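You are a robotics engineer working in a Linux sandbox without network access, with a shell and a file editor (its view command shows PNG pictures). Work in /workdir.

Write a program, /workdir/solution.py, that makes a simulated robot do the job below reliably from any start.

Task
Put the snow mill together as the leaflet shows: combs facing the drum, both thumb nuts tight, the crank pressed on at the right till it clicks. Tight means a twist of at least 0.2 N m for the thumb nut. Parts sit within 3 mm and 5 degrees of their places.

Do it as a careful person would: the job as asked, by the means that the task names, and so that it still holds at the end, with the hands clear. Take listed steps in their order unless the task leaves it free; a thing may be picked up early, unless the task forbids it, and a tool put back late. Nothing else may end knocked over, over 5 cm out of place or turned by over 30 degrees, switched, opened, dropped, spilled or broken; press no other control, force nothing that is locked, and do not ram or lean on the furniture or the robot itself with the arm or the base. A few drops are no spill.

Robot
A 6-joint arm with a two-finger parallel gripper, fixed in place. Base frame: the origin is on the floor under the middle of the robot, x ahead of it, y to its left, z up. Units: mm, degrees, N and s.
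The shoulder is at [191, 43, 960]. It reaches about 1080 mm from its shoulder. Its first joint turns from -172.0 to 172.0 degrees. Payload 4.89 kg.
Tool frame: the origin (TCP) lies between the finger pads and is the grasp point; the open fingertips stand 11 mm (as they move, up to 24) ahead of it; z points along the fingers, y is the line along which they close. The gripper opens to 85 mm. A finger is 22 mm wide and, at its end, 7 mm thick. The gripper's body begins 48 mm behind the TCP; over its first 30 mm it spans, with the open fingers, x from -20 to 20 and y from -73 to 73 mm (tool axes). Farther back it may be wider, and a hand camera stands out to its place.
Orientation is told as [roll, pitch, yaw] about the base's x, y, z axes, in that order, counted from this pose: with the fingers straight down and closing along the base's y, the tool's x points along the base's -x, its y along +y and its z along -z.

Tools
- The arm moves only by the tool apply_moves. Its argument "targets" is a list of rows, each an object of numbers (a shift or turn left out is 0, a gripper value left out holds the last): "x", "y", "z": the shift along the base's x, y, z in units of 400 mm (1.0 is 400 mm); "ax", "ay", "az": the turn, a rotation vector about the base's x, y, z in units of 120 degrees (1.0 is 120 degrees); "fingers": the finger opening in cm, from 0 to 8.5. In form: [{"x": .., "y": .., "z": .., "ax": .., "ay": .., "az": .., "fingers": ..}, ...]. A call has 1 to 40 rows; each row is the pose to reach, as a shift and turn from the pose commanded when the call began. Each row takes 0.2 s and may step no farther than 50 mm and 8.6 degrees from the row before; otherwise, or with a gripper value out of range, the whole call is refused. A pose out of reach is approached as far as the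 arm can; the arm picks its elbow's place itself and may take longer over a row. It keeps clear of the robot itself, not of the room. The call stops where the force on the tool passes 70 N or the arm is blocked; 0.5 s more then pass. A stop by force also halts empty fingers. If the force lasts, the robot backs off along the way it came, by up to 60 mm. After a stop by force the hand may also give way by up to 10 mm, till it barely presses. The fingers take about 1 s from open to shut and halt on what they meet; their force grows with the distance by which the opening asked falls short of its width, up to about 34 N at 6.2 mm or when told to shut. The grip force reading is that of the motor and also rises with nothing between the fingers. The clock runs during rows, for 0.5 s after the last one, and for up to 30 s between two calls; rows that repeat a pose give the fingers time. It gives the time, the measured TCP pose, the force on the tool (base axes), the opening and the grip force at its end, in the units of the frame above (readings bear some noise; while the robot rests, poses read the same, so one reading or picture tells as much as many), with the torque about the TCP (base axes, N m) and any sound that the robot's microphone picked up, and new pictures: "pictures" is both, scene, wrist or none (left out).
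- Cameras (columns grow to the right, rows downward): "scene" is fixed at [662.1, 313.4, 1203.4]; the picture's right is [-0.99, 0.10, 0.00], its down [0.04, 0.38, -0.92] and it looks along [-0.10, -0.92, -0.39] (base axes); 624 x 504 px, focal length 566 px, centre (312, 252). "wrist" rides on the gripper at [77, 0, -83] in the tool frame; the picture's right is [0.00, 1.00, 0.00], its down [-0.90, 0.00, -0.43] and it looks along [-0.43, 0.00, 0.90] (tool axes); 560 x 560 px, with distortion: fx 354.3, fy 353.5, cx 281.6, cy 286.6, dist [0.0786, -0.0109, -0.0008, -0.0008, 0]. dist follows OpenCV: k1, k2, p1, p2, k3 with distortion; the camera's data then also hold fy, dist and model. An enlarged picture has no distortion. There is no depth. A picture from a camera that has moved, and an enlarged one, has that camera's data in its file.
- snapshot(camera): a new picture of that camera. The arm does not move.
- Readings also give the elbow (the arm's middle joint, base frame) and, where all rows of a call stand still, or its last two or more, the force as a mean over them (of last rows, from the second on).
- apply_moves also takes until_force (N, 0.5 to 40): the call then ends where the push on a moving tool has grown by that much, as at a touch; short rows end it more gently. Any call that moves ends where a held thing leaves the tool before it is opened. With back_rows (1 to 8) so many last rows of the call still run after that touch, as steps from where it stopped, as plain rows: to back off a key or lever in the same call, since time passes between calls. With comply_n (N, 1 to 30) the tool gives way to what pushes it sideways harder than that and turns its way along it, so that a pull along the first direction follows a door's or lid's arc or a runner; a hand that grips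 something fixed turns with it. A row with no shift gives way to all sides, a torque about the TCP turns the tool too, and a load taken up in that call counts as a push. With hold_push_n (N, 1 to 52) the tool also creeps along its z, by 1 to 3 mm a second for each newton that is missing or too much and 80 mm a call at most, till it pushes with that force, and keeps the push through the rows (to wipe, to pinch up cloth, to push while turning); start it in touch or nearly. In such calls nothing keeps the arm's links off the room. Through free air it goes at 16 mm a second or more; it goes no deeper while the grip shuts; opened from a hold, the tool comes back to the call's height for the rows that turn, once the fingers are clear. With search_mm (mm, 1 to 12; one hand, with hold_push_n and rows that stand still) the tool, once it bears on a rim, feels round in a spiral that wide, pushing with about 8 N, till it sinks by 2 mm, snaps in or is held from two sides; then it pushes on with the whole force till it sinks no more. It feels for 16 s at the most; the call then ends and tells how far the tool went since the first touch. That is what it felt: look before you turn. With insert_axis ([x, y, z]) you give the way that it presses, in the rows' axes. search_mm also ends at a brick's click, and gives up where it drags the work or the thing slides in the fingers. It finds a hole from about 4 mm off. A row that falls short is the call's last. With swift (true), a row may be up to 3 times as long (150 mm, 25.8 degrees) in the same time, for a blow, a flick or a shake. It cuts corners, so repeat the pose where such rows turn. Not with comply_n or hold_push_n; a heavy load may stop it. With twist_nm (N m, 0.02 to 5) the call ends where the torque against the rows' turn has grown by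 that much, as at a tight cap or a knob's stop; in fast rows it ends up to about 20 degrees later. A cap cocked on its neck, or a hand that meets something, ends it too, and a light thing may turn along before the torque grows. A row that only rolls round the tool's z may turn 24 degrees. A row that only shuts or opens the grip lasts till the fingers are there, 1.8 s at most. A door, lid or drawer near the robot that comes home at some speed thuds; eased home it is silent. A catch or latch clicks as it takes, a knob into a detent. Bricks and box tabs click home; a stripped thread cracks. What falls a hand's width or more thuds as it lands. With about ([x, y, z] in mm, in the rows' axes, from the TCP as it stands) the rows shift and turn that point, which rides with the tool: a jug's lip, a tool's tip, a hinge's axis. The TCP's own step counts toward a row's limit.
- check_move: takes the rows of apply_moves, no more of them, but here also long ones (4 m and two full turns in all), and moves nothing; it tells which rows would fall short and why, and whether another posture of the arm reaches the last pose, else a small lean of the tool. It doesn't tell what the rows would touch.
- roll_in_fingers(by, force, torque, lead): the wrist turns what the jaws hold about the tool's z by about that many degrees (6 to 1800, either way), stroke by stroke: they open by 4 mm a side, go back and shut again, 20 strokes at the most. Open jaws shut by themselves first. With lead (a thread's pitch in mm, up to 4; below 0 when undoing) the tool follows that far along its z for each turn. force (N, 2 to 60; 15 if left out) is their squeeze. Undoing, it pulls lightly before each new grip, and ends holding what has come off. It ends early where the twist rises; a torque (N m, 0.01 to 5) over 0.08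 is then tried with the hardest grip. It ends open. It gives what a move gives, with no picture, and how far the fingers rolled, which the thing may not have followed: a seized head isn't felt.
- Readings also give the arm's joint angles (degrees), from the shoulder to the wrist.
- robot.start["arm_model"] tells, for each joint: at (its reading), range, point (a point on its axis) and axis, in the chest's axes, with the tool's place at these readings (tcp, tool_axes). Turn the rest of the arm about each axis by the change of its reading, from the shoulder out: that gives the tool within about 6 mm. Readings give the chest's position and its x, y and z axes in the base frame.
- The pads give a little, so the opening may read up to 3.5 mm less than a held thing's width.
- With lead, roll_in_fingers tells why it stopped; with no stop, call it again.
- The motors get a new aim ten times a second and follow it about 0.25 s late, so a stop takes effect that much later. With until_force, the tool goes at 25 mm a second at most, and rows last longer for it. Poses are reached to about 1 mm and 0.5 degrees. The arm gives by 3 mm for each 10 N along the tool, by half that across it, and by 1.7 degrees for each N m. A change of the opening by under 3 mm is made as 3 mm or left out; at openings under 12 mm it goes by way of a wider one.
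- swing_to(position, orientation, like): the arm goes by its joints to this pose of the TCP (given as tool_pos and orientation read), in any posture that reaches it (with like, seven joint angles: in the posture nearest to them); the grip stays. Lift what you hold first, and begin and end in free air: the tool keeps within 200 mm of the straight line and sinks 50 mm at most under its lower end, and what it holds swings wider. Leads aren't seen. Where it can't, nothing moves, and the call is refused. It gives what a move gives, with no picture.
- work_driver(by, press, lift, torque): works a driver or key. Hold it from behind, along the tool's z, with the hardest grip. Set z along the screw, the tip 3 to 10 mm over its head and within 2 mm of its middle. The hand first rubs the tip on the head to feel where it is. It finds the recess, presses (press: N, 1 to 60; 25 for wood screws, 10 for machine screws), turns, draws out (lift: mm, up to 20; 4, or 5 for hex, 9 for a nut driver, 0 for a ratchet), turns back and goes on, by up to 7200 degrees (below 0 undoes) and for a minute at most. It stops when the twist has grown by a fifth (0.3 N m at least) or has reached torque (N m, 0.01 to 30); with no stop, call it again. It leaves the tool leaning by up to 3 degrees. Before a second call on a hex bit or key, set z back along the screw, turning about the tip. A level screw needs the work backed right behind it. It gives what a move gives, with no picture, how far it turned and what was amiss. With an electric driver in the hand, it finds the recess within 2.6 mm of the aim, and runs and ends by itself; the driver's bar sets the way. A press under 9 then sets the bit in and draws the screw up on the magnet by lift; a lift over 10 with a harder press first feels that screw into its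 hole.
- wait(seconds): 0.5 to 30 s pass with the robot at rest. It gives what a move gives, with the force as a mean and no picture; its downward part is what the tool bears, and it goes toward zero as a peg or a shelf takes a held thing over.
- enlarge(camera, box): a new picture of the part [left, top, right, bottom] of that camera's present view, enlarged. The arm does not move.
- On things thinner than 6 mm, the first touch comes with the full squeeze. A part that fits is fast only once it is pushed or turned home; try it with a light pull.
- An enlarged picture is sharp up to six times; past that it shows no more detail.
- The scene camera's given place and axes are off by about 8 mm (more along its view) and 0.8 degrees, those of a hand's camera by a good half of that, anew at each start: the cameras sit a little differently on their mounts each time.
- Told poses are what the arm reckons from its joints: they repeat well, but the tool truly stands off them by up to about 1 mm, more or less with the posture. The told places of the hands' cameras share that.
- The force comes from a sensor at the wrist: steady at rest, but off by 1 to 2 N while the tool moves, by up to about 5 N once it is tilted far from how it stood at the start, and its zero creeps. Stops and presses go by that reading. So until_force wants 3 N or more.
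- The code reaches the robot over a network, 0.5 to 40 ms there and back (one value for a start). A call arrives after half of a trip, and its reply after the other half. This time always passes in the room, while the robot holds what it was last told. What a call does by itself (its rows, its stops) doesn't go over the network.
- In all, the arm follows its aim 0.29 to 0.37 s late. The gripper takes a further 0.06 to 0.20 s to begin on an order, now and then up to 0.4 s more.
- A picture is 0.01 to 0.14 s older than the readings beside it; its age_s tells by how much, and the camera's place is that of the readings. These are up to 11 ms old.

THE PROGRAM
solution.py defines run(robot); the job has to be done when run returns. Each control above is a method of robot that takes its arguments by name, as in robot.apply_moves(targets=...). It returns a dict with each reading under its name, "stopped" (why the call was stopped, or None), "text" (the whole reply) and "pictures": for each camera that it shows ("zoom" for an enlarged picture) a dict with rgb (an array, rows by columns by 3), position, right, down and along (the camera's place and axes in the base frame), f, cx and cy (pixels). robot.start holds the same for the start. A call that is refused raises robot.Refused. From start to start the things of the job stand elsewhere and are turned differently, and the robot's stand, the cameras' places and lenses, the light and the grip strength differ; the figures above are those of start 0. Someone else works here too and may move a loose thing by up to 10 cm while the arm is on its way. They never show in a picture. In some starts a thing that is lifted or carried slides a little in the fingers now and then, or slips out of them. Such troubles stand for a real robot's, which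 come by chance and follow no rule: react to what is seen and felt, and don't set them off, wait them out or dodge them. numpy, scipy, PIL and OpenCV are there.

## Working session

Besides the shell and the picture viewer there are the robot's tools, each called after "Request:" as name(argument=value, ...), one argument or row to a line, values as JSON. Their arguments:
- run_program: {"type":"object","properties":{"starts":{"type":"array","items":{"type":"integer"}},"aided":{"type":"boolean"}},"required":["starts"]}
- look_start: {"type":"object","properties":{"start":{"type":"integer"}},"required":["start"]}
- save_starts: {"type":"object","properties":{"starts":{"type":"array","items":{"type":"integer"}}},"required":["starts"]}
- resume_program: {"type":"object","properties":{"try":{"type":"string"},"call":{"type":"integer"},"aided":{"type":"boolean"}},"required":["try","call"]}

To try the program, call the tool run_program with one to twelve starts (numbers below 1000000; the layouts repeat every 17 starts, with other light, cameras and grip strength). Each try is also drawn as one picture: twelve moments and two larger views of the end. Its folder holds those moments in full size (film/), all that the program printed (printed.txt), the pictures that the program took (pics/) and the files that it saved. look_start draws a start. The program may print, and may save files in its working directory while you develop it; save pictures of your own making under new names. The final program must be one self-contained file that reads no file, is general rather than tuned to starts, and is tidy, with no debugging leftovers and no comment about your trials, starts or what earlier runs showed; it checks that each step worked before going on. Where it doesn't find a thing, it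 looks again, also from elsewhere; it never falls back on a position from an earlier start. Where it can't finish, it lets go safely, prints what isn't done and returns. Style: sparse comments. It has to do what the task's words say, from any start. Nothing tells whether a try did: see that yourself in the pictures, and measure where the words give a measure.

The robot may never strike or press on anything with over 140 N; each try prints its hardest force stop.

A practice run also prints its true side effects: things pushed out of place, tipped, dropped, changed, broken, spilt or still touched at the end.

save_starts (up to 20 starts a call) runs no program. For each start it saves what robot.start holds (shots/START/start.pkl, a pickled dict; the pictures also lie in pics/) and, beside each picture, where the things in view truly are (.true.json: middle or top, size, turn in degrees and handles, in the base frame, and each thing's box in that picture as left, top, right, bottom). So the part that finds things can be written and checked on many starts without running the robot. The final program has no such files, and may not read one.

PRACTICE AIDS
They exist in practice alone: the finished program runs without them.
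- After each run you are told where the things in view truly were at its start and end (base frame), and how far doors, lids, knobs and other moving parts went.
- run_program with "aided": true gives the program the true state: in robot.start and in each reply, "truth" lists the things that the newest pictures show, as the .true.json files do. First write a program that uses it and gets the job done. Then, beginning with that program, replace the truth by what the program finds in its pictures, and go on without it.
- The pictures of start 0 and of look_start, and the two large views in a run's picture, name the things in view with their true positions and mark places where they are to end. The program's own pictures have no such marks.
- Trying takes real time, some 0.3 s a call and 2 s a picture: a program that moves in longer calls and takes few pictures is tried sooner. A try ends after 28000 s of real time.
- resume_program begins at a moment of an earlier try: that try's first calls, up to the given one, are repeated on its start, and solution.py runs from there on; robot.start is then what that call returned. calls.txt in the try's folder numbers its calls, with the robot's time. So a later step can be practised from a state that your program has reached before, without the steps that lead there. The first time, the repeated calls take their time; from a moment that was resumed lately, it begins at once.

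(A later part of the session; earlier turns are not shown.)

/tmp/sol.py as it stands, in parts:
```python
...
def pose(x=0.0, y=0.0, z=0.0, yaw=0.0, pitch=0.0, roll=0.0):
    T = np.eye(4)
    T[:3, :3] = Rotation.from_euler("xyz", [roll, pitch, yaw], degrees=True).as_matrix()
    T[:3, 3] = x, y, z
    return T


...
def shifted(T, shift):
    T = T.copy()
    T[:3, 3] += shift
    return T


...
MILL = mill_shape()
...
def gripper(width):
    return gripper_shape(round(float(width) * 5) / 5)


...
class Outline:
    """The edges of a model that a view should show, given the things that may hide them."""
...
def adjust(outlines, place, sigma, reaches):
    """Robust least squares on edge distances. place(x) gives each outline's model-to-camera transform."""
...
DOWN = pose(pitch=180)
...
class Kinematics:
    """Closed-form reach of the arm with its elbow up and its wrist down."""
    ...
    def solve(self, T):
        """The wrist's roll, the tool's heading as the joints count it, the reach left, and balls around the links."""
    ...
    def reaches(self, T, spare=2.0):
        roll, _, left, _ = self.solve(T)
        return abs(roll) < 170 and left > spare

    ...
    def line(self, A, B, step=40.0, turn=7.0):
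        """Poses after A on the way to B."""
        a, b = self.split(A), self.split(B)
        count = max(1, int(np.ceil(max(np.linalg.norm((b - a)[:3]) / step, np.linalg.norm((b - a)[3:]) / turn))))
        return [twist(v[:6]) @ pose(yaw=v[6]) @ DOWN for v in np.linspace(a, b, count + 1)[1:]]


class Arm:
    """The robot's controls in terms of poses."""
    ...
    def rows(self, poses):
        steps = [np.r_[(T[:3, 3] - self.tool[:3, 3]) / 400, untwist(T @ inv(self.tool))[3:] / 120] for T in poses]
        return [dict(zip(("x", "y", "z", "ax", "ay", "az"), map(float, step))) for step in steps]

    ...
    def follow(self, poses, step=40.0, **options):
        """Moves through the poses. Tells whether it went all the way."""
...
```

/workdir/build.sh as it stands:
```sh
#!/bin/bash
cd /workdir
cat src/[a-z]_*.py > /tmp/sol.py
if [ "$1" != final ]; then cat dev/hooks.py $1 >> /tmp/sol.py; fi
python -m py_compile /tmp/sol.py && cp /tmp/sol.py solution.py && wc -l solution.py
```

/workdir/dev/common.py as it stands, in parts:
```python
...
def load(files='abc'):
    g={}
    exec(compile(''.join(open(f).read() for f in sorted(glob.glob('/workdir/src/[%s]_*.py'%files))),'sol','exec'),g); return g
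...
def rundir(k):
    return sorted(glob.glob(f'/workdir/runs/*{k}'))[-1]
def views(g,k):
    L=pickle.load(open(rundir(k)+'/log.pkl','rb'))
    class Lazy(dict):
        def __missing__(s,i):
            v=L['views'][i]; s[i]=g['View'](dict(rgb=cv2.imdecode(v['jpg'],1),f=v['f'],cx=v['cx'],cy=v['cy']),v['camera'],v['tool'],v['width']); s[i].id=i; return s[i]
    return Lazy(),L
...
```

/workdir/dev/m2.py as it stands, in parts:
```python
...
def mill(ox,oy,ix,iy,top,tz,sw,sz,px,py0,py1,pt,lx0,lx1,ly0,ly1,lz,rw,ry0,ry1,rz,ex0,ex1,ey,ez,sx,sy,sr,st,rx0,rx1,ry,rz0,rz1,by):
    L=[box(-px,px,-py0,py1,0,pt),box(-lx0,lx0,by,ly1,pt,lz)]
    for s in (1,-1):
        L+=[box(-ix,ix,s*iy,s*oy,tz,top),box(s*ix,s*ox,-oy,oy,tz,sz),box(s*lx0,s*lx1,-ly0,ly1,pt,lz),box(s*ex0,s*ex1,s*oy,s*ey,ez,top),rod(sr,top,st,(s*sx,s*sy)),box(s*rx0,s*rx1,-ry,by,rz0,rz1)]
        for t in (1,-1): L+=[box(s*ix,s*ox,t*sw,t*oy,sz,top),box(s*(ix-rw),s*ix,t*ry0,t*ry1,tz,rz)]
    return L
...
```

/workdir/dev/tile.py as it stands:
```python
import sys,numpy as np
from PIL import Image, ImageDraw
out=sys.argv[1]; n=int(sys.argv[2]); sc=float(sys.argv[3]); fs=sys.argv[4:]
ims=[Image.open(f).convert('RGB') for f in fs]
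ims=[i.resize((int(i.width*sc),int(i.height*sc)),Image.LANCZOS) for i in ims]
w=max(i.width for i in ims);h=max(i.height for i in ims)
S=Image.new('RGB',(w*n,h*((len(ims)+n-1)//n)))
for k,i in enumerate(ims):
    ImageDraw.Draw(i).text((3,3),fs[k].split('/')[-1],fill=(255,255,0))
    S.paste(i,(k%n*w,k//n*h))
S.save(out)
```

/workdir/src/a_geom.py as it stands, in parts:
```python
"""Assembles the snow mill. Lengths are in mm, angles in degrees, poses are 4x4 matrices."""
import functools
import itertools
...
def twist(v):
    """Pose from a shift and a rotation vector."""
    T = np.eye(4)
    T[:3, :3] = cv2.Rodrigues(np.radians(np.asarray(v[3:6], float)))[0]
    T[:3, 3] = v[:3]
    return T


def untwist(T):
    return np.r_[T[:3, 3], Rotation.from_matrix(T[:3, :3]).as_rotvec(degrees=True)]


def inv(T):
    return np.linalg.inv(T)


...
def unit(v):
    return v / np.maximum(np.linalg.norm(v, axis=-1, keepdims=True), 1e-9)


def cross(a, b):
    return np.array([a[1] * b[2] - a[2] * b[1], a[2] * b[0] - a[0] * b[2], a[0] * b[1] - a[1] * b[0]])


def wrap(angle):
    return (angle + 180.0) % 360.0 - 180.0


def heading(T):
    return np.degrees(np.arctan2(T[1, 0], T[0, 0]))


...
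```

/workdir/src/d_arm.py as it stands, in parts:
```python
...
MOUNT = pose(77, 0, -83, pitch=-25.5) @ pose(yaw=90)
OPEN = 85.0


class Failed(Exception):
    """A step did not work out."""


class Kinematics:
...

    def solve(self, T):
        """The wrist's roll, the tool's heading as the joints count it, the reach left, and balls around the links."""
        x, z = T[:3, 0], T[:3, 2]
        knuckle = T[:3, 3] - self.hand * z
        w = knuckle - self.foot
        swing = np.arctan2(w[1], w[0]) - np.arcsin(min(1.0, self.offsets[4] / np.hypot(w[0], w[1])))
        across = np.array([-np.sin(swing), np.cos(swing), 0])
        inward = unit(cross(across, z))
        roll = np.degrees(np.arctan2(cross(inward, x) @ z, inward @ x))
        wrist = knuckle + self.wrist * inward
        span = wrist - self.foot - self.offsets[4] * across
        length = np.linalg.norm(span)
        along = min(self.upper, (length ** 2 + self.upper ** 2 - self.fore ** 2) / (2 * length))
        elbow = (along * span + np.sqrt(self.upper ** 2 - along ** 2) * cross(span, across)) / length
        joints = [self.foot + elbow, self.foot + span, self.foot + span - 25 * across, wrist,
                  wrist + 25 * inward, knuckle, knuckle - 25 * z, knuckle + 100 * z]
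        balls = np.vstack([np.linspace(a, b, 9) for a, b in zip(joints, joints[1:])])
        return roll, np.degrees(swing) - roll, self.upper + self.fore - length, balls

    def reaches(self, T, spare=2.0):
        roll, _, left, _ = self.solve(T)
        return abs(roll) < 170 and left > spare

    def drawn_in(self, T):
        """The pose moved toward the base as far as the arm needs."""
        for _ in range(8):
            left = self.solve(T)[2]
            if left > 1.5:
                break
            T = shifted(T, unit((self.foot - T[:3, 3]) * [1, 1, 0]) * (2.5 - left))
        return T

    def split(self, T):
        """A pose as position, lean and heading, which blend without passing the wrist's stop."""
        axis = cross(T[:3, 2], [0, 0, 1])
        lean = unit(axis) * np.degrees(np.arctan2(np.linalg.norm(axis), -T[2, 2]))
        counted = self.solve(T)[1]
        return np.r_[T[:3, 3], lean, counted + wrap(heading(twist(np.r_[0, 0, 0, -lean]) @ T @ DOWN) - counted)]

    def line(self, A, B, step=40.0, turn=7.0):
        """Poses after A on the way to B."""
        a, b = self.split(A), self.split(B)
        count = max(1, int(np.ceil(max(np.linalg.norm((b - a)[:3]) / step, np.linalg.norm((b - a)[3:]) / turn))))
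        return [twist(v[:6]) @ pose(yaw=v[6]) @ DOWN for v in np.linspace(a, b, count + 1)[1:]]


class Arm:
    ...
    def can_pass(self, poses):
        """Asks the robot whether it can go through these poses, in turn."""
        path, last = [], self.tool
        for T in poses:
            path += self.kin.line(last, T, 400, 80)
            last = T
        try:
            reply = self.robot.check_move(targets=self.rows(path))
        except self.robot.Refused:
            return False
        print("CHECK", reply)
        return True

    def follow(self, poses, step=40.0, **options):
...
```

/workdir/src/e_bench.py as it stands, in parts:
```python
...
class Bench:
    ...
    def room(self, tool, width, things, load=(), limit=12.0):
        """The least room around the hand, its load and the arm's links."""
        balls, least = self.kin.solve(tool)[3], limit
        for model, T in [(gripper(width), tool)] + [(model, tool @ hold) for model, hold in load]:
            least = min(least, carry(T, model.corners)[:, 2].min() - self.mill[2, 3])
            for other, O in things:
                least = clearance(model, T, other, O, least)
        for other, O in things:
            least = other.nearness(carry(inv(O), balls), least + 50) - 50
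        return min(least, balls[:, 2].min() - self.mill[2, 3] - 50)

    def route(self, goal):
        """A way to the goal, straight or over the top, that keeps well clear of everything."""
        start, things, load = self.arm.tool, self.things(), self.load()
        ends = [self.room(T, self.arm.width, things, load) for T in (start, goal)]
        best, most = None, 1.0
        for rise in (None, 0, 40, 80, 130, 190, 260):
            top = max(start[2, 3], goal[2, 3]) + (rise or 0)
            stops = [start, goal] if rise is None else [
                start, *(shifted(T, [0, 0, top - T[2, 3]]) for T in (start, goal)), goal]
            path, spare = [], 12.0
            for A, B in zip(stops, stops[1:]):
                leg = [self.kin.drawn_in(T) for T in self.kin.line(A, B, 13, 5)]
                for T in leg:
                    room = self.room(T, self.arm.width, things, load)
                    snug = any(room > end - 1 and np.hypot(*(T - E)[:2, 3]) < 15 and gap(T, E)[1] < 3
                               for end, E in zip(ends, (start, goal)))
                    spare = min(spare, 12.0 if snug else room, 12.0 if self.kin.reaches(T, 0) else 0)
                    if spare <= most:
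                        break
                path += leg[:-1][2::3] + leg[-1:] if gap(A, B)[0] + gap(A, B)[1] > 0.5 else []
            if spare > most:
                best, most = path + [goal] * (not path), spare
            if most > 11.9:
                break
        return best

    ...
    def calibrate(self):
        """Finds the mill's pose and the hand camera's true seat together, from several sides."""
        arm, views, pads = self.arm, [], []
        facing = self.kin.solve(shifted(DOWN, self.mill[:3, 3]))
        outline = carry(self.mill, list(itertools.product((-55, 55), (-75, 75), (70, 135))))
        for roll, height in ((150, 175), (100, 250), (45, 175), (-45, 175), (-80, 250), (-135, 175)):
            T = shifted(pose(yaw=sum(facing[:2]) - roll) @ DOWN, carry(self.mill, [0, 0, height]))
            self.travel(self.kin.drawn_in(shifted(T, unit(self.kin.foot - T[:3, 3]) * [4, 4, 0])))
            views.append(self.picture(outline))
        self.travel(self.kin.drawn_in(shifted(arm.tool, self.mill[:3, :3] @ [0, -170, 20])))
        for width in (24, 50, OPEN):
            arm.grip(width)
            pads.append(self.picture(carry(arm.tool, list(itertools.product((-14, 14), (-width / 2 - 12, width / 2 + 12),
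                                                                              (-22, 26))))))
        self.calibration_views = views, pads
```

View /workdir/runs/009_start9/film.png

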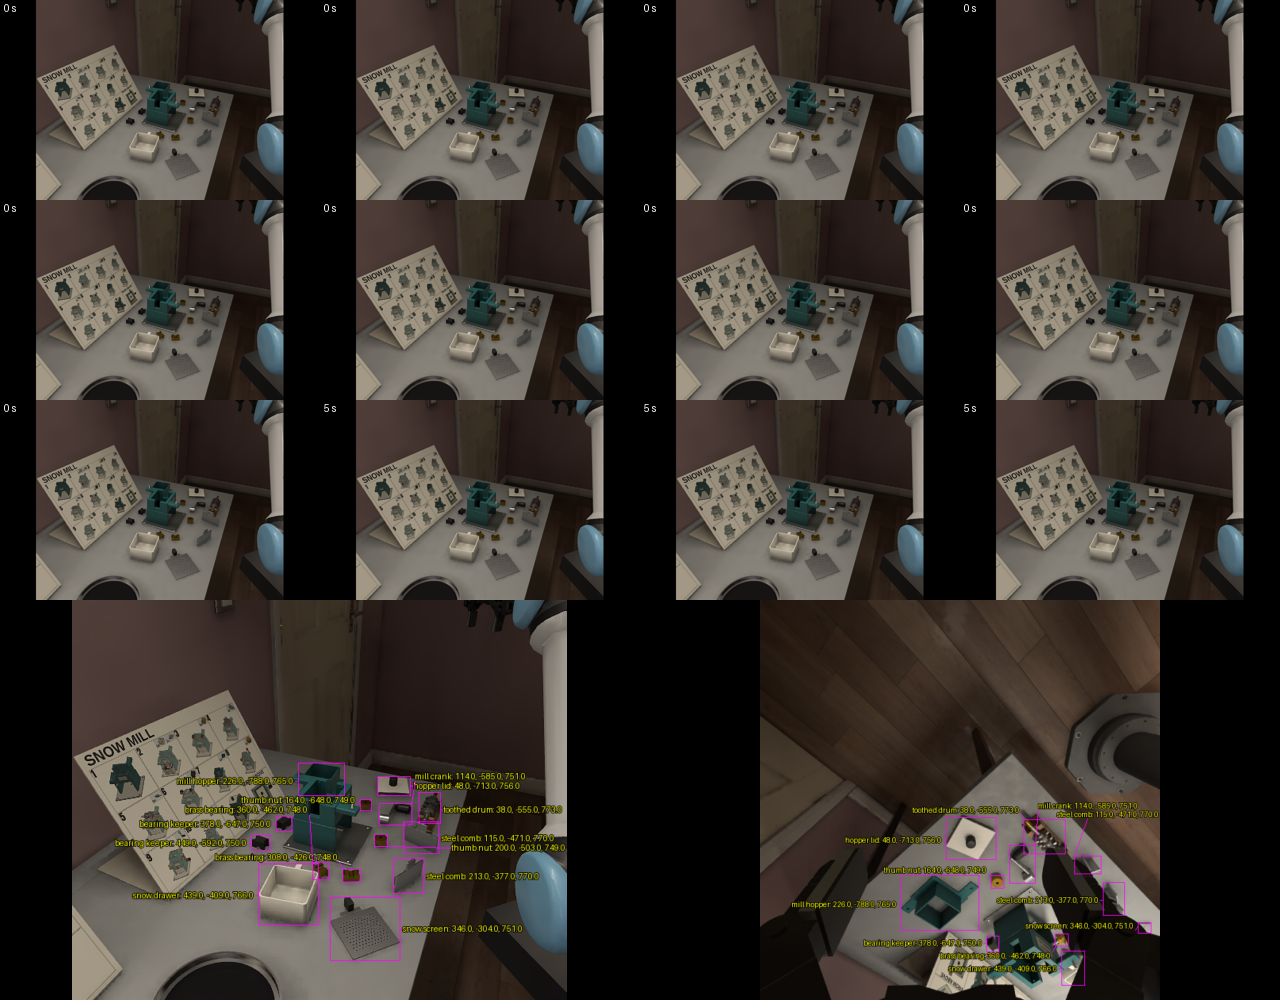

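```bash
cd /workdir; cat > dev/p1.py <<'E'
def run(robot):
    a=Arm(robot); print(robot.start['joint angles'],robot.start['elbow'])
    def chk(*P):
        path,last=[],a.tool
        for T in P: path+=a.kin.line(last,T,400,80); last=T
        return robot.check_move(targets=a.rows(path))['text']
    for d in ([20,0,0],[40,0,0],[-40,0,0],[0,40,0],[0,-10,0],[0,0,20],[0,0,-40],[0,100,0],[0,200,0],[0,0,-200],[100,100,0],[100,0,-100],[100,200,100],[300,0,-200]):
        print(d,chk(shifted(a.tool,d)))
    robot.snapshot(camera='wrist')
    T=shifted(pose(yaw=70,pitch=-50)@DOWN,a.tool[:3,3]+[-20,120,0]); print(chk(T)); a.follow([T]); robot.snapshot(camera='wrist')
E
./build.sh dev/p1.py
```

```text
867 solution.py
```

Request:
run_program(
  starts=[9],
)

```text
start 9: the program ran to its end; ended at 2 s after 18 calls; force stops 0; side effects: none; picture: runs/011_start9/film.png
truly, at the start (base frame, mm): snow screen middle [346.0, -304.0, 751.0], turned 2.0 degrees; snow drawer middle [439.0, -409.0, 766.0], turned -36.0 degrees; brass bearing middle [308.0, -426.0, 748.0], turned 70.0 degrees; bearing keeper middle [449.0, -592.0, 750.0], turned 42.0 degrees; steel comb middle [213.0, -377.0, 770.0], turned -161.0 degrees; brass bearing middle [360.0, -462.0, 748.0], turned 6.0 degrees; bearing keeper middle [378.0, -647.0, 750.0], turned 124.0 degrees; steel comb middle [115.0, -471.0, 770.0], turned 118.0 degrees; toothed drum middle [38.0, -555.0, 773.0], turned 134.0 degrees; mill hopper middle [226.0, -788.0, 765.0], turned -131.0 degrees; hopper lid middle [48.0, -713.0, 756.0], turned -117.0 degrees; thumb nut middle [200.0, -503.0, 749.0], turned 50.0 degrees; thumb nut middle [164.0, -648.0, 749.0], turned -126.0 degrees; mill crank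 middle [114.0, -585.0, 751.0], turned -133.0 degrees
truly, at the end (base frame, mm): snow screen middle [346.0, -304.0, 751.0], turned 2.0 degrees; snow drawer middle [439.0, -409.0, 766.0], turned -36.0 degrees; brass bearing middle [308.0, -426.0, 748.0], turned 70.0 degrees; bearing keeper middle [449.0, -592.0, 750.0], turned 42.0 degrees; steel comb middle [213.0, -377.0, 770.0], turned -161.0 degrees; brass bearing middle [360.0, -462.0, 748.0], turned 6.0 degrees; bearing keeper middle [378.0, -647.0, 750.0], turned 124.0 degrees; steel comb middle [115.0, -471.0, 770.0], turned 118.0 degrees; toothed drum middle [38.0, -555.0, 773.0], turned 134.0 degrees; mill hopper middle [226.0, -788.0, 765.0], turned -131.0 degrees; hopper lid middle [48.0, -713.0, 756.0], turned -117.0 degrees; thumb nut middle [200.0, -503.0, 749.0], turned 50.0 degrees; thumb nut middle [164.0, -648.0, 749.0], turned -126.0 degrees; mill crank middle [114.0, -585.0, 751.0], turned -133.0 degrees
[-119.3, 49.0, 0.0, 18.3, 67.3, 90.0, -119.3] [-91.1, -283.3, 1238.9]
[20, 0, 0] every row is in reach
[40, 0, 0] every row is in reach
[-40, 0, 0] every row is in reach
[0, 40, 0] would fall short: row 1 (row 1: the arm would meet the robot's body; short by 27.0 mm and 0.0 degrees; no clear posture reaches the last pose from here)
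[0, -10, 0] every row is in reach
[0, 0, 20] every row is in reach
[0, 0, -40] every row is in reach
[0, 100, 0] would fall short: row 1 (row 1: the arm would meet the robot's body; short by 87.0 mm and 0.0 degrees; no clear posture reaches the last pose from here)
[0, 200, 0] would fall short: row 1 (row 1: the arm would meet the robot's body; short by 187.0 mm and 0.0 degrees; no clear posture reaches the last pose from here)
[0, 0, -200] would fall short: row 1 (row 1: the arm would meet the robot's body; short by 145.0 mm and 0.0 degrees; another posture of the arm reaches the last pose)
[100, 100, 0] would fall short: row 1 (row 1: the arm would meet the robot's body; short by 125.0 mm and 0.0 degrees; no clear posture reaches the last pose from here; it does with the tool turned by [11.0, 11.0, 0.0] degrees about the base axes)
[100, 0, -100] every row is in reach
[100, 200, 100] would fall short: row 1 (row 1: the arm would meet the robot's body; short by 227.0 mm and 0.0 degrees; no clear posture reaches the last pose from here; it does with the tool turned by [0.0, 30.0, 0.0] degrees about the base axes)
[300, 0, -200] every row is in reach
would fall short: row 1, 2, 3, 4 (row 1: joint 3 at its end (1 is at the shoulder); short by 15.0 mm and 41.0 degrees; no clear posture reaches the last pose from here)
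   ~ 1.9 {'out of reach, approached as far as the arm can': 'row 5 (row 5: joint 3 at its end (1 is at the shoulder); short by 1.0 mm and 3.0 degrees)', "joints allow a turn about the tool's z of": [260.0, -80.0]}
```

```bash
cd /workdir; python dev/tile.py v/t.png 2 1.0 shots/2/pics/000_scene.png shots/13/pics/000_scene.png shots/9/pics/000_wrist.png runs/011_start9/pics/018_wrist.png
```

```text
(no output)
```

View /workdir/v/t.png

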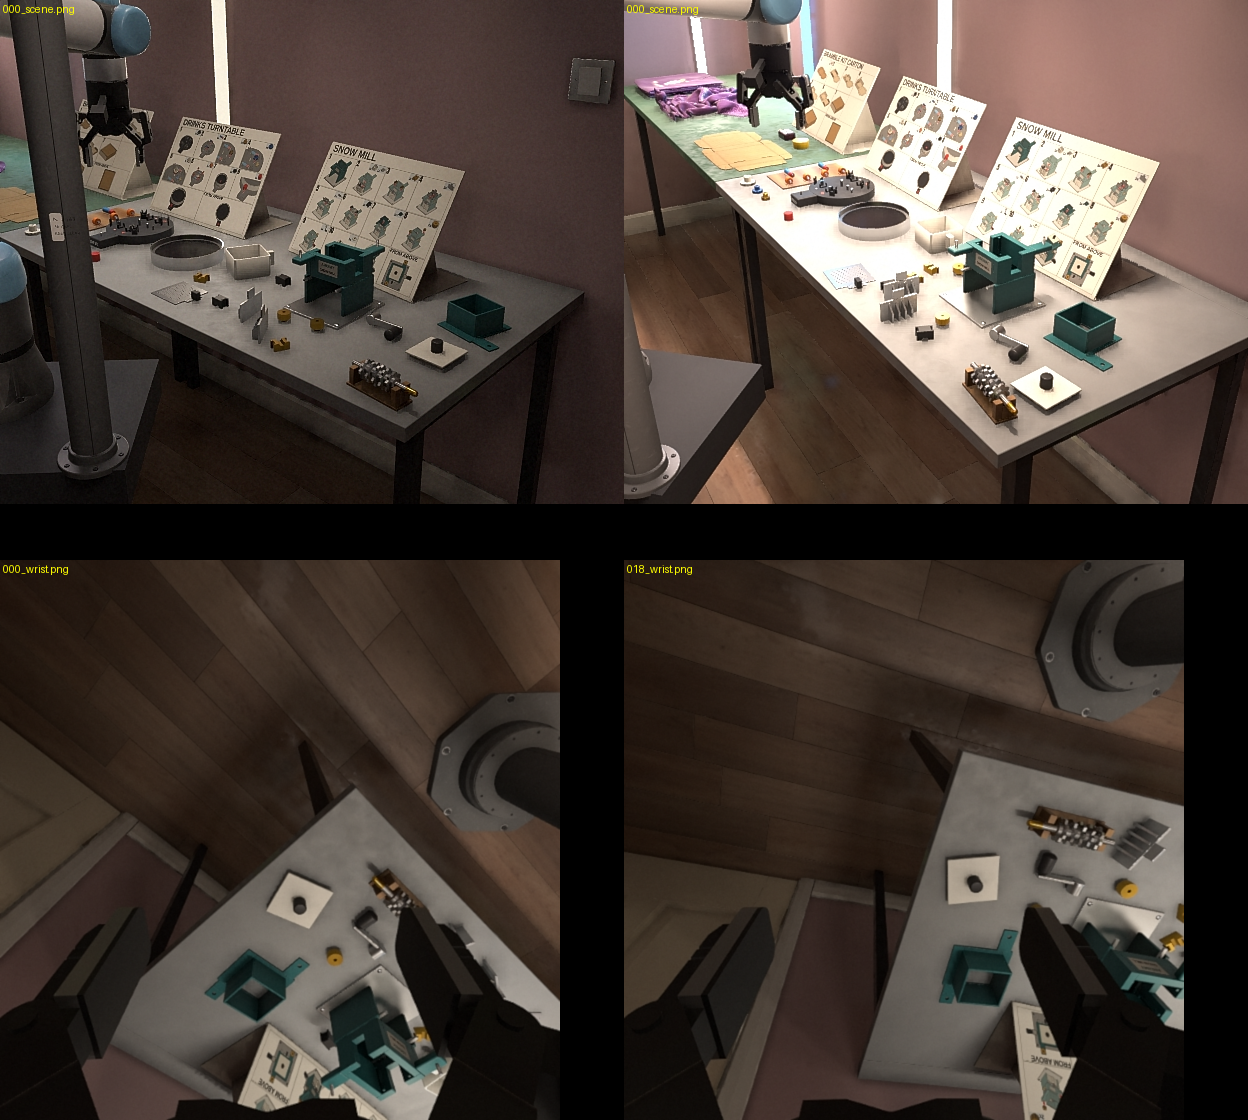

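```bash
cd /workdir; cat > dev/p1.py <<'E'
def run(robot):
    import re
    a=Arm(robot); out=[]
    def at(r,az,z,lean,roll=0):
        T=pose(60,0,0,az)@pose(r,0,z,pitch=-lean)@pose(yaw=roll)@DOWN
        return T
    for lean,z in ((0,750),(0,850),(0,980),(25,750),(-25,750),(40,800)):
        for r in (300,340,380,420,480,540,600,680,760,840):
            T0=at(r,-20,z,lean)
            if not a.kin.reaches(T0): continue
            pre=a.kin.line(a.tool,at(550,-20,950,0),900,80)+a.kin.line(at(550,-20,950,0),T0,900,80); azs=np.arange(-50,-50-2.5*(40-len(pre)),-2.5)
            t=robot.check_move(targets=a.rows(pre+[at(r,az,z,lean) for az in azs]))['text']
            m=re.search(r'\(row (\d+): (.*?);',t)
            if m:
                k=int(m.group(1))-1-len(pre)
                if k>=0:
                    d=float(re.search(r'short by ([\d.]+)',t).group(1)); az=azs[k]+np.degrees(d/r); out.append(at(r,az,z,lean)); print(lean,z,r,round(az,1),m.group(2)[-12:],a.kin.solve(out[-1])[3][0].round(),end=' | ')
                else: print(lean,z,r,'pre',t[t.index('('):][:90],end=' | ')
            else: print(lean,z,r,'free',end=' | ')
        print()
    _pickle.dump(out,open('lim.pkl','wb'))
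E
./build.sh dev/p1.py; cd dev; python - <<'E'
from common import *
for s,u in ((2,(94,453)),(13,(645-624,470))):
    p=pickle.load(open(f'/workdir/shots/{s}/start.pkl','rb'))['pictures']['scene']; r=p['along']+p['right']*(u[0]-p['cx'])/p['f']+p['down']*(u[1]-p['cy'])/p['f']; t=(802-p['position'][2])/r[2]; print(p['position']+t*r,t/p['f'])
E
```

```text
878 solution.py
[ -67.53 -181.8   802.  ] 1.2961038449888045
[ -62.93 -167.04  802.  ] 1.2707077738494326
```

Request:
run_program(
  starts=[4],
)

```text
start 4: the program ran to its end; ended at 1 s after 59 calls; force stops 0; side effects: none; picture: runs/012_start4/film.png
truly, at the start (base frame, mm): snow screen middle [620.0, -494.0, 751.0], turned -127.0 degrees; snow drawer middle [736.0, -612.0, 766.0], turned -147.0 degrees; brass bearing middle [590.0, -335.0, 748.0], turned -126.0 degrees; bearing keeper middle [573.0, -569.0, 750.0], turned 144.0 degrees; steel comb middle [424.0, -531.0, 770.0], turned -132.0 degrees; brass bearing middle [666.0, -354.0, 748.0], turned -98.0 degrees; bearing keeper middle [842.0, -485.0, 750.0], turned 52.0 degrees; steel comb middle [346.0, -612.0, 770.0], turned -135.0 degrees; toothed drum middle [218.0, -720.0, 773.0], turned 129.0 degrees; mill hopper middle [435.0, -913.0, 765.0], turned -50.0 degrees; hopper lid middle [289.0, -837.0, 756.0], turned 44.0 degrees; thumb nut middle [512.0, -513.0, 749.0], turned -29.0 degrees; thumb nut middle [426.0, -590.0, 749.0], turned 43.0 degrees; mill crank middle [375.0, -756.0, 751.0], turned -130.0 degrees
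truly, at the end (base frame, mm): snow screen middle [620.0, -494.0, 751.0], turned -127.0 degrees; snow drawer middle [736.0, -612.0, 766.0], turned -147.0 degrees; brass bearing middle [590.0, -335.0, 748.0], turned -126.0 degrees; bearing keeper middle [573.0, -569.0, 750.0], turned 144.0 degrees; steel comb middle [424.0, -531.0, 770.0], turned -132.0 degrees; brass bearing middle [666.0, -354.0, 748.0], turned -98.0 degrees; bearing keeper middle [842.0, -485.0, 750.0], turned 52.0 degrees; steel comb middle [346.0, -612.0, 770.0], turned -135.0 degrees; toothed drum middle [218.0, -720.0, 773.0], turned 129.0 degrees; mill hopper middle [435.0, -913.0, 765.0], turned -50.0 degrees; hopper lid middle [289.0, -837.0, 756.0], turned 44.0 degrees; thumb nut middle [512.0, -513.0, 749.0], turned -29.0 degrees; thumb nut middle [426.0, -590.0, 749.0], turned 43.0 degrees; mill crank middle [375.0, -756.0, 751.0], turned -130.0 degrees
-2. -173. 1343.] | 0 850 680 -101.9 robot's body [ -35. -221. 1310.] | 0 850 760 -109.5 robot's body [ -86. -257. 1265.] | 0 850 840 -140.9 robot's body [-245. -175. 1198.] | 
0 980 300 -84.8 robot's body [ 136.  194. 1331.] | 0 980 340 -85.1 robot's body [ 109.  148. 1355.] | 0 980 380 -85.4 robot's body [  89.  103. 1371.] | 0 980 420 -89.2 robot's body [  78.   58. 1381.] | 0 980 480 -98.6 robot's body [  58.   -4. 1385.] | 0 980 540 -100.2 robot's body [  33.  -58. 1380.] | 0 980 600 -96.7 robot's body [  19. -114. 1367.] | 0 980 680 -99.2 robot's body [  -8. -180. 1339.] | 0 980 760 -104.5 robot's body [ -50. -239. 1294.] | 0 980 840 -140.7 robot's body [-232. -169. 1218.] | 
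25 750 300 pre (row 2: the arm would meet the robot's body; short by 74.0 mm and 6.0 degrees; no clear po | 25 750 340 pre (row 2: the arm would meet the robot's body; short by 41.0 mm and 4.0 degrees; no clear po | 25 750 380 -22.9 robot's body [ 205. -184. 1315.] | 25 750 420 -81.1 robot's body [  -2. -214. 1321.] | 25 750 480 -88.9 robot's body [ -16. -213. 1320.] | 25 750 540 -93.9 robot's body [ -29. -222. 1311.] | 25 750 600 -99.5 robot's body [ -49. -233. 1298.] | 25 750 680 -105.6 robot's body [ -79. -250. 1274.] | 25 750 760 -116.7 robot's body [-138. -249. 1242.] | 25 750 840 -139.5 robot's body [-244. -176. 1199.] | 
-25 750 300 -91.0 robot's body [  16. -117. 1366.] | -25 750 340 -92.0 robot's body [  10. -140. 1358.] | -25 750 380 -92.4 robot's body [   5. -164. 1348.] | -25 750 420 -94.9 robot's body [  -6. -185. 1337.] | -25 750 480 -99.2 robot's body [ -28. -213. 1317.] | -25 750 540 -103.3 robot's body [ -53. -239. 1292.] | -25 750 600 -109.5 robot's body [ -91. -257. 1263.] | -25 750 680 -140.1 robot's body [-237. -171. 1211.] | -25 750 760 -141.1 robot's body [-276. -194. 1132.] | 
40 800 300 pre (row 2: the arm would meet the robot's body; short by 91.0 mm and 13.0 degrees; no clear p | 40 800 340 pre (row 2: the arm would meet the robot's body; short by 65.0 mm and 10.0 degrees; no clear p | 40 800 380 pre (row 2: the arm would meet the robot's body; short by 35.0 mm and 6.0 degrees; no clear po | 40 800 420 -22.0 robot's body [ 210. -196. 1306.] | 40 800 480 -81.9 robot's body [  -5. -222. 1316.] | 40 800 540 -90.3 robot's body [ -23. -221. 1313.] | 40 800 600 -96.2 robot's body [ -41. -229. 1303.] | 40 800 680 -102.6 robot's body [ -67. -245. 1283.] | 40 800 760 -110.7 robot's body [-109. -255. 1255.] | 40 800 840 -138.6 robot's body [-232. -169. 1218.]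 |
```

```bash
cd /workdir; head -2 runs/012_start4/printed.txt; cd dev; cat > t4.py <<'E'
from common import *
globals().update(load('abcd'))
k=Kinematics(pickle.load(open('/workdir/shots/4/start.pkl','rb')))
L=pickle.load(open(rundir('012_start4')+'/lim.pkl','rb'))
def seg(a,b,p):
    t=np.clip((p-a)@(b-a)/((b-a)@(b-a)),0,1); return np.linalg.norm(a+t*(b-a)-p)
for T in L:
    B=k.solve(T)[3]; e,w=B[0],B[8]; m=np.array([-65,-175.])
    sw=np.radians(k.solve(T)[0]+k.solve(T)[1]); ac=np.array([-np.sin(sw),np.cos(sw)])
    print(T[:3,3].round(),'j1 %.0f'%np.degrees(sw),e.round(),'fore %.0f'%seg(e[:2],w[:2],m),'upper %.0f'%seg(k.foot[:2]+138*ac,e[:2]+138*ac,m),'wr %.0f'%np.linalg.norm(w[:2]-m), 'len %.0f'%(817-k.solve(T)[2]))
E
python t4.py
```

```text
0 750 300 -84.8 robot's body [  28.  -82. 1376.] | 0 750 340 -82.8 robot's body [  30. -106. 1370.] | 0 750 380 -86.7 robot's body [  21. -126. 1364.] | 0 750 420 -91.3 robot's body [   8. -144. 1356.] | 0 750 480 -92.5 robot's body [   1. -175. 1342.] | 0 750 540 -96.9 robot's body [ -19. -202. 1325.] | 0 750 600 -101.1 robot's body [ -41. -227. 1305.] | 0 750 680 -107.7 robot's body [ -81. -254. 1270.] | 0 750 760 -139.8 robot's body [-228. -166. 1224.] | 0 750 840 -140.9 robot's body [-265. -187. 1160.] | 
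0 850 300 -85.2 robot's body [  99.   99. 1371.] | 0 850 340 -84.5 robot's body [  76.   49. 1382.] | 0 850 380 -85.5 robot's body [  61.    5. 1385.] | 0 850 420 -91.0 robot's body [  48.  -34. 1383.] | 0 850 480 -98.4 robot's body [  22.  -82. 1375.] | 0 850 540 -94.8 robot's body [  14. -131. 1362.] | 0 850 600 -96.8 robot's body [  -2. -173. 1343.] | 0 850 680 -101.9 robot's body [ -35. -221. 1310.] | 0 850 760 -109.5 robot's body [ -86. -257. 1265.] | 0 850 840 -140.9 robot's body [-245. -175. 1198.] | 
[  87. -299.  750.] j1 -111 [  28.  -82. 1376.] fore 66 upper 226 wr 66 len 172
[ 103. -337.  750.] j1 -106 [  30. -106. 1370.] fore 72 upper 229 wr 72 len 215
[  82. -379.  750.] j1 -107 [  21. -126. 1364.] fore 67 upper 217 wr 84 len 258
[  51. -420.  750.] j1 -110 [   8. -144. 1356.] fore 58 upper 203 wr 108 len 300
[  39. -480.  750.] j1 -109 [   1. -175. 1342.] fore 62 upper 201 wr 167 len 363
[  -5. -536.  750.] j1 -111 [ -19. -202. 1325.] fore 54 upper 191 wr 221 len 425
[ -55. -589.  750.] j1 -114 [ -41. -227. 1305.] fore 57 upper 181 wr 277 len 486
[-147. -648.  750.] j1 -119 [ -81. -254. 1270.] fore 80 upper 162 wr 354 len 568
[-520. -491.  750.] j1 -150 [-228. -166. 1224.] fore 163 upper 49 wr 461 len 649
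[-592. -530.  750.] j1 -150 [-265. -187. 1160.] fore 200 upper 49 wr 541 len 730
[  85. -299.  850.] j1 -112 [  99.   99. 1371.] fore 65 upper 282 wr 65 len 214
[  93. -338.  850.] j1 -108 [  76.   49. 1382.] fore 66 upper 289 wr 66 len 251
[  90. -379.  850.] j1 -106 [  61.    5. 1385.] fore 71 upper 292 wr 89 len 288
[  53. -420.  850.] j1 -110 [  48.  -34. 1383.] fore 59 upper 261 wr 109 len 326
[ -11. -475.  850.] j1 -115 [  22.  -82. 1375.] fore 40 upper 216 wr 155 len 385
[  14. -538.  850.] j1 -109 [  14. -131. 1362.] fore 60 upper 210 wr 225 len 444
[ -11. -596.  850.] j1 -110 [  -2. -173. 1343.] fore 58 upper 198 wr 284 len 503
[ -80. -665.  850.] j1 -113 [ -35. -221. 1310.] fore 55 upper 184 wr 359 len 582
[-193. -717.  850.] j1 -120 [ -86. -257. 1265.] fore 85 upper 160 wr 435 len 662
[-592. -530.  850.] j1 -150 [-245. -175. 1198.] fore 180 upper 49 wr 541 len 741
[  87. -299.  980.] j1 -111 [ 136.  194. 1331.] fore 66 upper 283 wr 66 len 312
[  89. -339.  980.] j1 -108 [ 109.  148. 1355.] fore 63 upper 288 wr 64 len 338
[  91. -379.  980.] j1 -106 [  89.  103. 1371.] fore 72 upper 292 wr 89 len 366
[  66. -420.  980.] j1 -108 [  78.   58. 1381.] fore 65 upper 289 wr 114 len 397
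[ -12. -475.  980.] j1 -115 [  58.   -4. 1385.] fore 40 upper 273 wr 155 len 446
[ -35. -532.  980.] j1 -115 [  33.  -58. 1380.] fore 41 upper 231 wr 216 len 498
[ -10. -596.  980.] j1 -110 [  19. -114. 1367.] fore 59 upper 215 wr 284 len 551
[ -49. -671.  980.] j1 -111 [  -8. -180. 1339.] fore 55 upper 194 wr 363 len 625
[-130. -736.  980.] j1 -115 [ -50. -239. 1294.] fore 66 upper 179 wr 439 len 699
[-590. -532.  980.] j1 -150 [-232. -169. 1218.] fore 167 upper 49 wr 541 len 775
[ 410. -148.  750.] j1 -52 [ 205. -184. 1315.] fore 226 upper 345 wr 226 len 153
[ 125. -415.  750.] j1 -106 [  -2. -214. 1321.] fore 72 upper 210 wr 72 len 199
[  69. -480.  750.] j1 -110 [ -16. -213. 1320.] fore 62 upper 197 wr 80 len 264
[  23. -539.  750.] j1 -112 [ -29. -222. 1311.] fore 59 upper 189 wr 127 len 327
[ -39. -592.  750.] j1 -115 [ -49. -233. 1298.] fore 60 upper 177 wr 181 len 390
[-123. -655.  750.] j1 -119 [ -79. -250. 1274.] fore 76 upper 162 wr 258 len 472
[-282. -679.  750.] j1 -128 [-138. -249. 1242.] fore 104 upper 127 wr 338 len 554
[-578. -546.  750.] j1 -150 [-244. -176. 1199.] fore 179 upper 49 wr 448 len 636
[  55. -300.  750.] j1 -110 [  16. -117. 1366.] fore 56 upper 211 wr 98 len 292
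[  48. -340.  750.] j1 -110 [  10. -140. 1358.] fore 59 upper 205 wr 137 len 334
[  44. -380.  750.] j1 -109 [   5. -164. 1348.] fore 63 upper 203 wr 178 len 376
[  24. -418.  750.] j1 -110 [  -6. -185. 1337.] fore 58 upper 197 wr 215 len 417
[ -16. -474.  750.] j1 -112 [ -28. -213. 1317.] fore 53 upper 187 wr 270 len 479
[ -64. -526.  750.] j1 -115 [ -53. -239. 1292.] fore 65 upper 176 wr 328 len 540
[-141. -566.  750.] j1 -121 [ -91. -257. 1263.] fore 86 upper 157 wr 385 len 601
[-462. -436.  750.] j1 -150 [-237. -171. 1211.] fore 172 upper 49 wr 492 len 682
[-531. -478.  750.] j1 -150 [-276. -194. 1132.] fore 212 upper 49 wr 572 len 763
[ 449. -158.  800.] j1 -53 [ 210. -196. 1306.] fore 222 upper 344 wr 222 len 151
[ 128. -475.  800.] j1 -106 [  -5. -222. 1316.] fore 72 upper 209 wr 72 len 219
[  57. -540.  800.] j1 -111 [ -23. -221. 1313.] fore 62 upper 193 wr 92 len 284
[  -4. -597.  800.] j1 -114 [ -41. -229. 1303.] fore 59 upper 182 wr 142 len 348
[ -89. -664.  800.] j1 -117 [ -67. -245. 1283.] fore 70 upper 168 wr 219 len 431
[-209. -711.  800.] j1 -123 [-109. -255. 1255.] fore 91 upper 145 wr 297 len 514
[-570. -555.  800.] j1 -150 [-232. -169. 1218.] fore 167 upper 49 wr 408 len 595
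```

```bash
cd /workdir; python - <<'E'
s=open('src/d_arm.py').read()
a=s.index('    def solve(self, T):'); b=s.index('    def line(self, A, B')
s=s[:a]+'''    def solve(self, T):
        x, z = T[:3, 0], T[:3, 2]
        knuckle = T[:3, 3] - self.hand * z
        w = knuckle - self.foot
        swing = np.arctan2(w[1], w[0]) - np.arcsin(min(1.0, self.offsets[4] / np.hypot(w[0], w[1])))
        across = np.array([-np.sin(swing), np.cos(swing), 0])
        inward = unit(cross(across, z))
        wrist = knuckle + self.wrist * inward
        span = wrist - self.foot - self.offsets[4] * across
        length = np.linalg.norm(span)
        along = min(self.upper, (length ** 2 + self.upper ** 2 - self.fore ** 2) / (2 * length))
        elbow = (along * span + np.sqrt(self.upper ** 2 - along ** 2) * cross(span, across)) / length
        spine = [self.foot + elbow, self.foot + span, self.foot + span - 25 * across, wrist,
                 wrist + 25 * inward, knuckle, knuckle - 25 * z, knuckle + 100 * z]
        mast = np.radians(MAST_SWING - 0.018 * max(0.0, length - 380))
        spare = np.array([self.upper + self.fore - length, length - 175, (swing - mast) * np.hypot(w[0], w[1])])
        roll = np.degrees(np.arctan2(cross(inward, x) @ z, inward @ x))
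        return Posture(np.degrees(swing), roll, spare, spine)

    def links(self, T):
        """Points along the middle of the forearm and the wrist."""
        spine = np.array(self.solve(T).spine)
        return np.linspace(spine[:-1], spine[1:], 9).reshape(-1, 3)

    def reaches(self, T, spare=2.0):
        posture = self.solve(T)
        return abs(posture.roll) < 170 and posture.spare.min() > spare

    def nearest(self, T):
        """The pose, shifted sideways as far as the arm needs to reach it."""
        for _ in range(8):
            far, near, mast = np.maximum(2.5 - self.solve(T).spare, 0)
            if max(far, near, mast) < 1:
                break
            out = unit((T[:3, 3] - self.foot) * [1, 1, 0])
            T = shifted(T, (near - far) * out + mast * cross([0, 0, 1], out))
        return T

    def split(self, T):
        """A pose as position, lean and heading, which blend without passing the wrist's stop."""
        axis = cross(T[:3, 2], [0, 0, 1])
        lean = unit(axis) * np.degrees(np.arctan2(np.linalg.norm(axis), -T[2, 2]))
        posture = self.solve(T)
        counted = posture.swing - posture.roll
        return np.r_[T[:3, 3], lean, counted + wrap(heading(twist(np.r_[0, 0, 0, -lean]) @ T @ DOWN) - counted)]

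'''+s[b:]
s=s.replace('''OPEN = 85.0
''','''OPEN = 85.0
MAST_SWING = -106.3  # past this angle of the first joint the forearm meets the robot's own mast

# spare: how far the arm is from full stretch, from full fold and from the mast
Posture = collections.namedtuple("Posture", "swing roll spare spine")
''')
s=s.replace('''            reply = self.robot.check_move(targets=self.rows(path))
        except self.robot.Refused:
            return False
        print("CHECK", reply)
        return True
''','''            return not self.robot.check_move(targets=self.rows(path)).get("would fall short")
        except self.robot.Refused:
            return False
''')
open('src/d_arm.py','w').write(s)
s=open('src/a_geom.py').read()
s=s.replace('import functools','import collections\nimport functools')
open('src/a_geom.py','w').write(s)
s=open('src/e_bench.py').read()
s=s.replace('drawn_in','nearest').replace('self.kin.solve(tool)[3]','self.kin.links(tool)').replace('sum(facing[:2])','facing.swing + facing.roll')
open('src/e_bench.py','w').write(s)
E
cd dev; cat > t5.py <<'E'
from common import *
g=load('abcde'); globals().update(g)
def calibrate(views,pads,mill,mount,usepads=True):
    for v in views+pads: v.camera=v.tool@mount
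    for reaches in ((6,4,3,2,1.2),(1.2,.7,.4,.2)):
        outlines=[Outline(v,MILL,mill) for v in views]+[Outline(v,gripper(v.width),v.tool,hand=False) for v in pads]
        n=len(views); tools=[inv(v.tool) for v in views]; middle=mill@pose(0,0,100); rest=inv(middle)@mill
        def place(x):
            eye=inv(mount@twist(x[:6])); M=middle@twist(x[6:12])@rest
            return [eye@t@shifted(M,d) for t,d in zip(tools,x[13:].reshape(-1,3))]+[eye@np.diag([1,1+x[12]/100,1,1])]*len(pads)
        x,su=adjust(outlines,place,[4,4,4,.8,.8,.8,6,6,8,.12,.12,1,1.5]+[.2]*3*n,reaches)
        mount=mount@twist(x[:6]); mill=middle@twist(x[6:12])@rest
        for v in views+pads: v.camera=v.tool@mount
    return mill,mount,su,x
if __name__=='__main__':
  out={}
  for k in ['008_start4','008_start1']+['009_start%d'%s for s in (0,2,3,6,7,12,13,15)]:
    V,L=views(g,k); mill=[f for f in L['fits'] if f[1]=='MILL' and f[0][0][0]==1]; mill=max(mill,key=lambda f:f[4])[3]
    t=time.time(); r=[]
    for pads in ([],[V[i] for i in (8,9,10)]):
        M,mt,su,x=calibrate([V[i] for i in range(2,8)],pads,mill,MOUNT); r+=[untwist(M),untwist(inv(MOUNT)@mt),round(su,2),round(x[12],2),np.abs(x[13:]).max().round(2)]
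    print(k,*r[:3]); print('          ',*r[5:],round(time.time()-t,1)); out[k]=M,mt
  pickle.dump(out,open('cal.pkl','wb'))
E
python t5.py
```

```text
008_start4 [ 553.44 -682.78  743.43    0.07    0.17 -134.91] [-1.65  1.73  1.81  0.06  0.32  0.15] 0.76
           [ 553.44 -682.78  738.48    0.07    0.17 -134.93] [-1.68 -0.41  6.29  0.06  0.32  0.18] 0.77 0.64 0.24 1.7
008_start1 [ 378.13 -647.22  739.77    0.02    0.02 -135.14] [ 0.15  0.67 -1.46  0.04 -0.12  0.13] 0.79
           [ 378.14 -647.22  739.42    0.02    0.02 -135.02] [-0.08  0.52 -1.14  0.04 -0.06  0.03] 0.8 0.55 0.27 1.6
009_start0 [ 587.95 -576.55  746.5     0.1     0.24 -135.04] [ 0.72  5.57 -4.25  0.04 -0.13 -0.07] 0.54
           [ 588.53 -576.63  739.32   -0.14    0.2  -135.05] [ 1.38  3.93  2.68  0.23 -0.21 -0.09] 0.62 1.83 0.67 1.6
009_start2 [ 492.2  -540.33  731.99   -0.06   -0.33 -135.02] [ 3.18 -0.78  1.96  0.28 -0.76 -0.48] 0.32
           [ 492.02 -540.22  730.63   -0.02   -0.19 -136.3 ] [ 3.85 -1.7   3.28  0.2  -1.09  0.82] 0.34 -6.23 0.89 1.6
009_start3 [ 525.01 -580.34  738.33   -0.31   -0.65 -134.85] [ 2.15  0.9   0.71  0.27 -0.66 -0.21] 0.41
           [ 524.77 -581.07  731.71   -0.64   -1.11 -134.79] [ 3.55 -1.95  6.77  0.33 -0.98 -0.43] 0.4 -3.3 0.83 1.7
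009_start6 [ 590.82 -434.94  740.83    0.13   -0.04 -135.18] [ 0.87  4.95  2.89  0.43 -0.05 -0.01] 0.77
           [ 590.83 -434.92  739.4     0.13   -0.04 -134.93] [ 0.52  4.33  4.18  0.43  0.06 -0.23] 0.79 0.42 0.3 1.7
009_start7 [ 520.19 -647.19  737.9     0.12   -0.02 -134.37] [-0.06  1.61 -0.42  0.06  0.14 -0.04] 0.76
           [ 520.18 -647.23  739.15    0.12   -0.03 -134.83] [ 0.46  2.17 -1.55  0.06 -0.04  0.38] 0.78 0.51 0.22 1.6
009_start12 [ 661.21 -575.93  738.49    0.09    0.08 -134.81] [ 1.77  4.09  1.41  0.56 -0.06 -0.07] 0.79
           [ 661.2  -575.93  739.03    0.09    0.09 -134.87] [ 1.87  4.33  0.93  0.56 -0.09 -0.02] 0.8 0.73 0.14 1.7
009_start13 [ 552.25 -540.45  742.63   -0.31    0.28 -134.59] [-0.95  1.59 -3.6  -0.25  0.31  0.08] 0.47
           [ 552.23 -540.23  742.55   -0.25    0.26 -134.95] [ 0.68  2.42 -0.16 -0.15 -0.21  0.29] 0.97 1.09 0.0 1.4
009_start15 [ 343.11 -590.27  741.67   -0.05   -0.01  135.13] [ 1.39  3.52  1.48  0.48 -0.17 -0.08] 0.76
           [ 343.1  -590.28  739.24   -0.04   -0.01  134.92] [ 1.48  2.47  3.68  0.48 -0.22  0.11] 0.77 0.51 0.19 1.6
```

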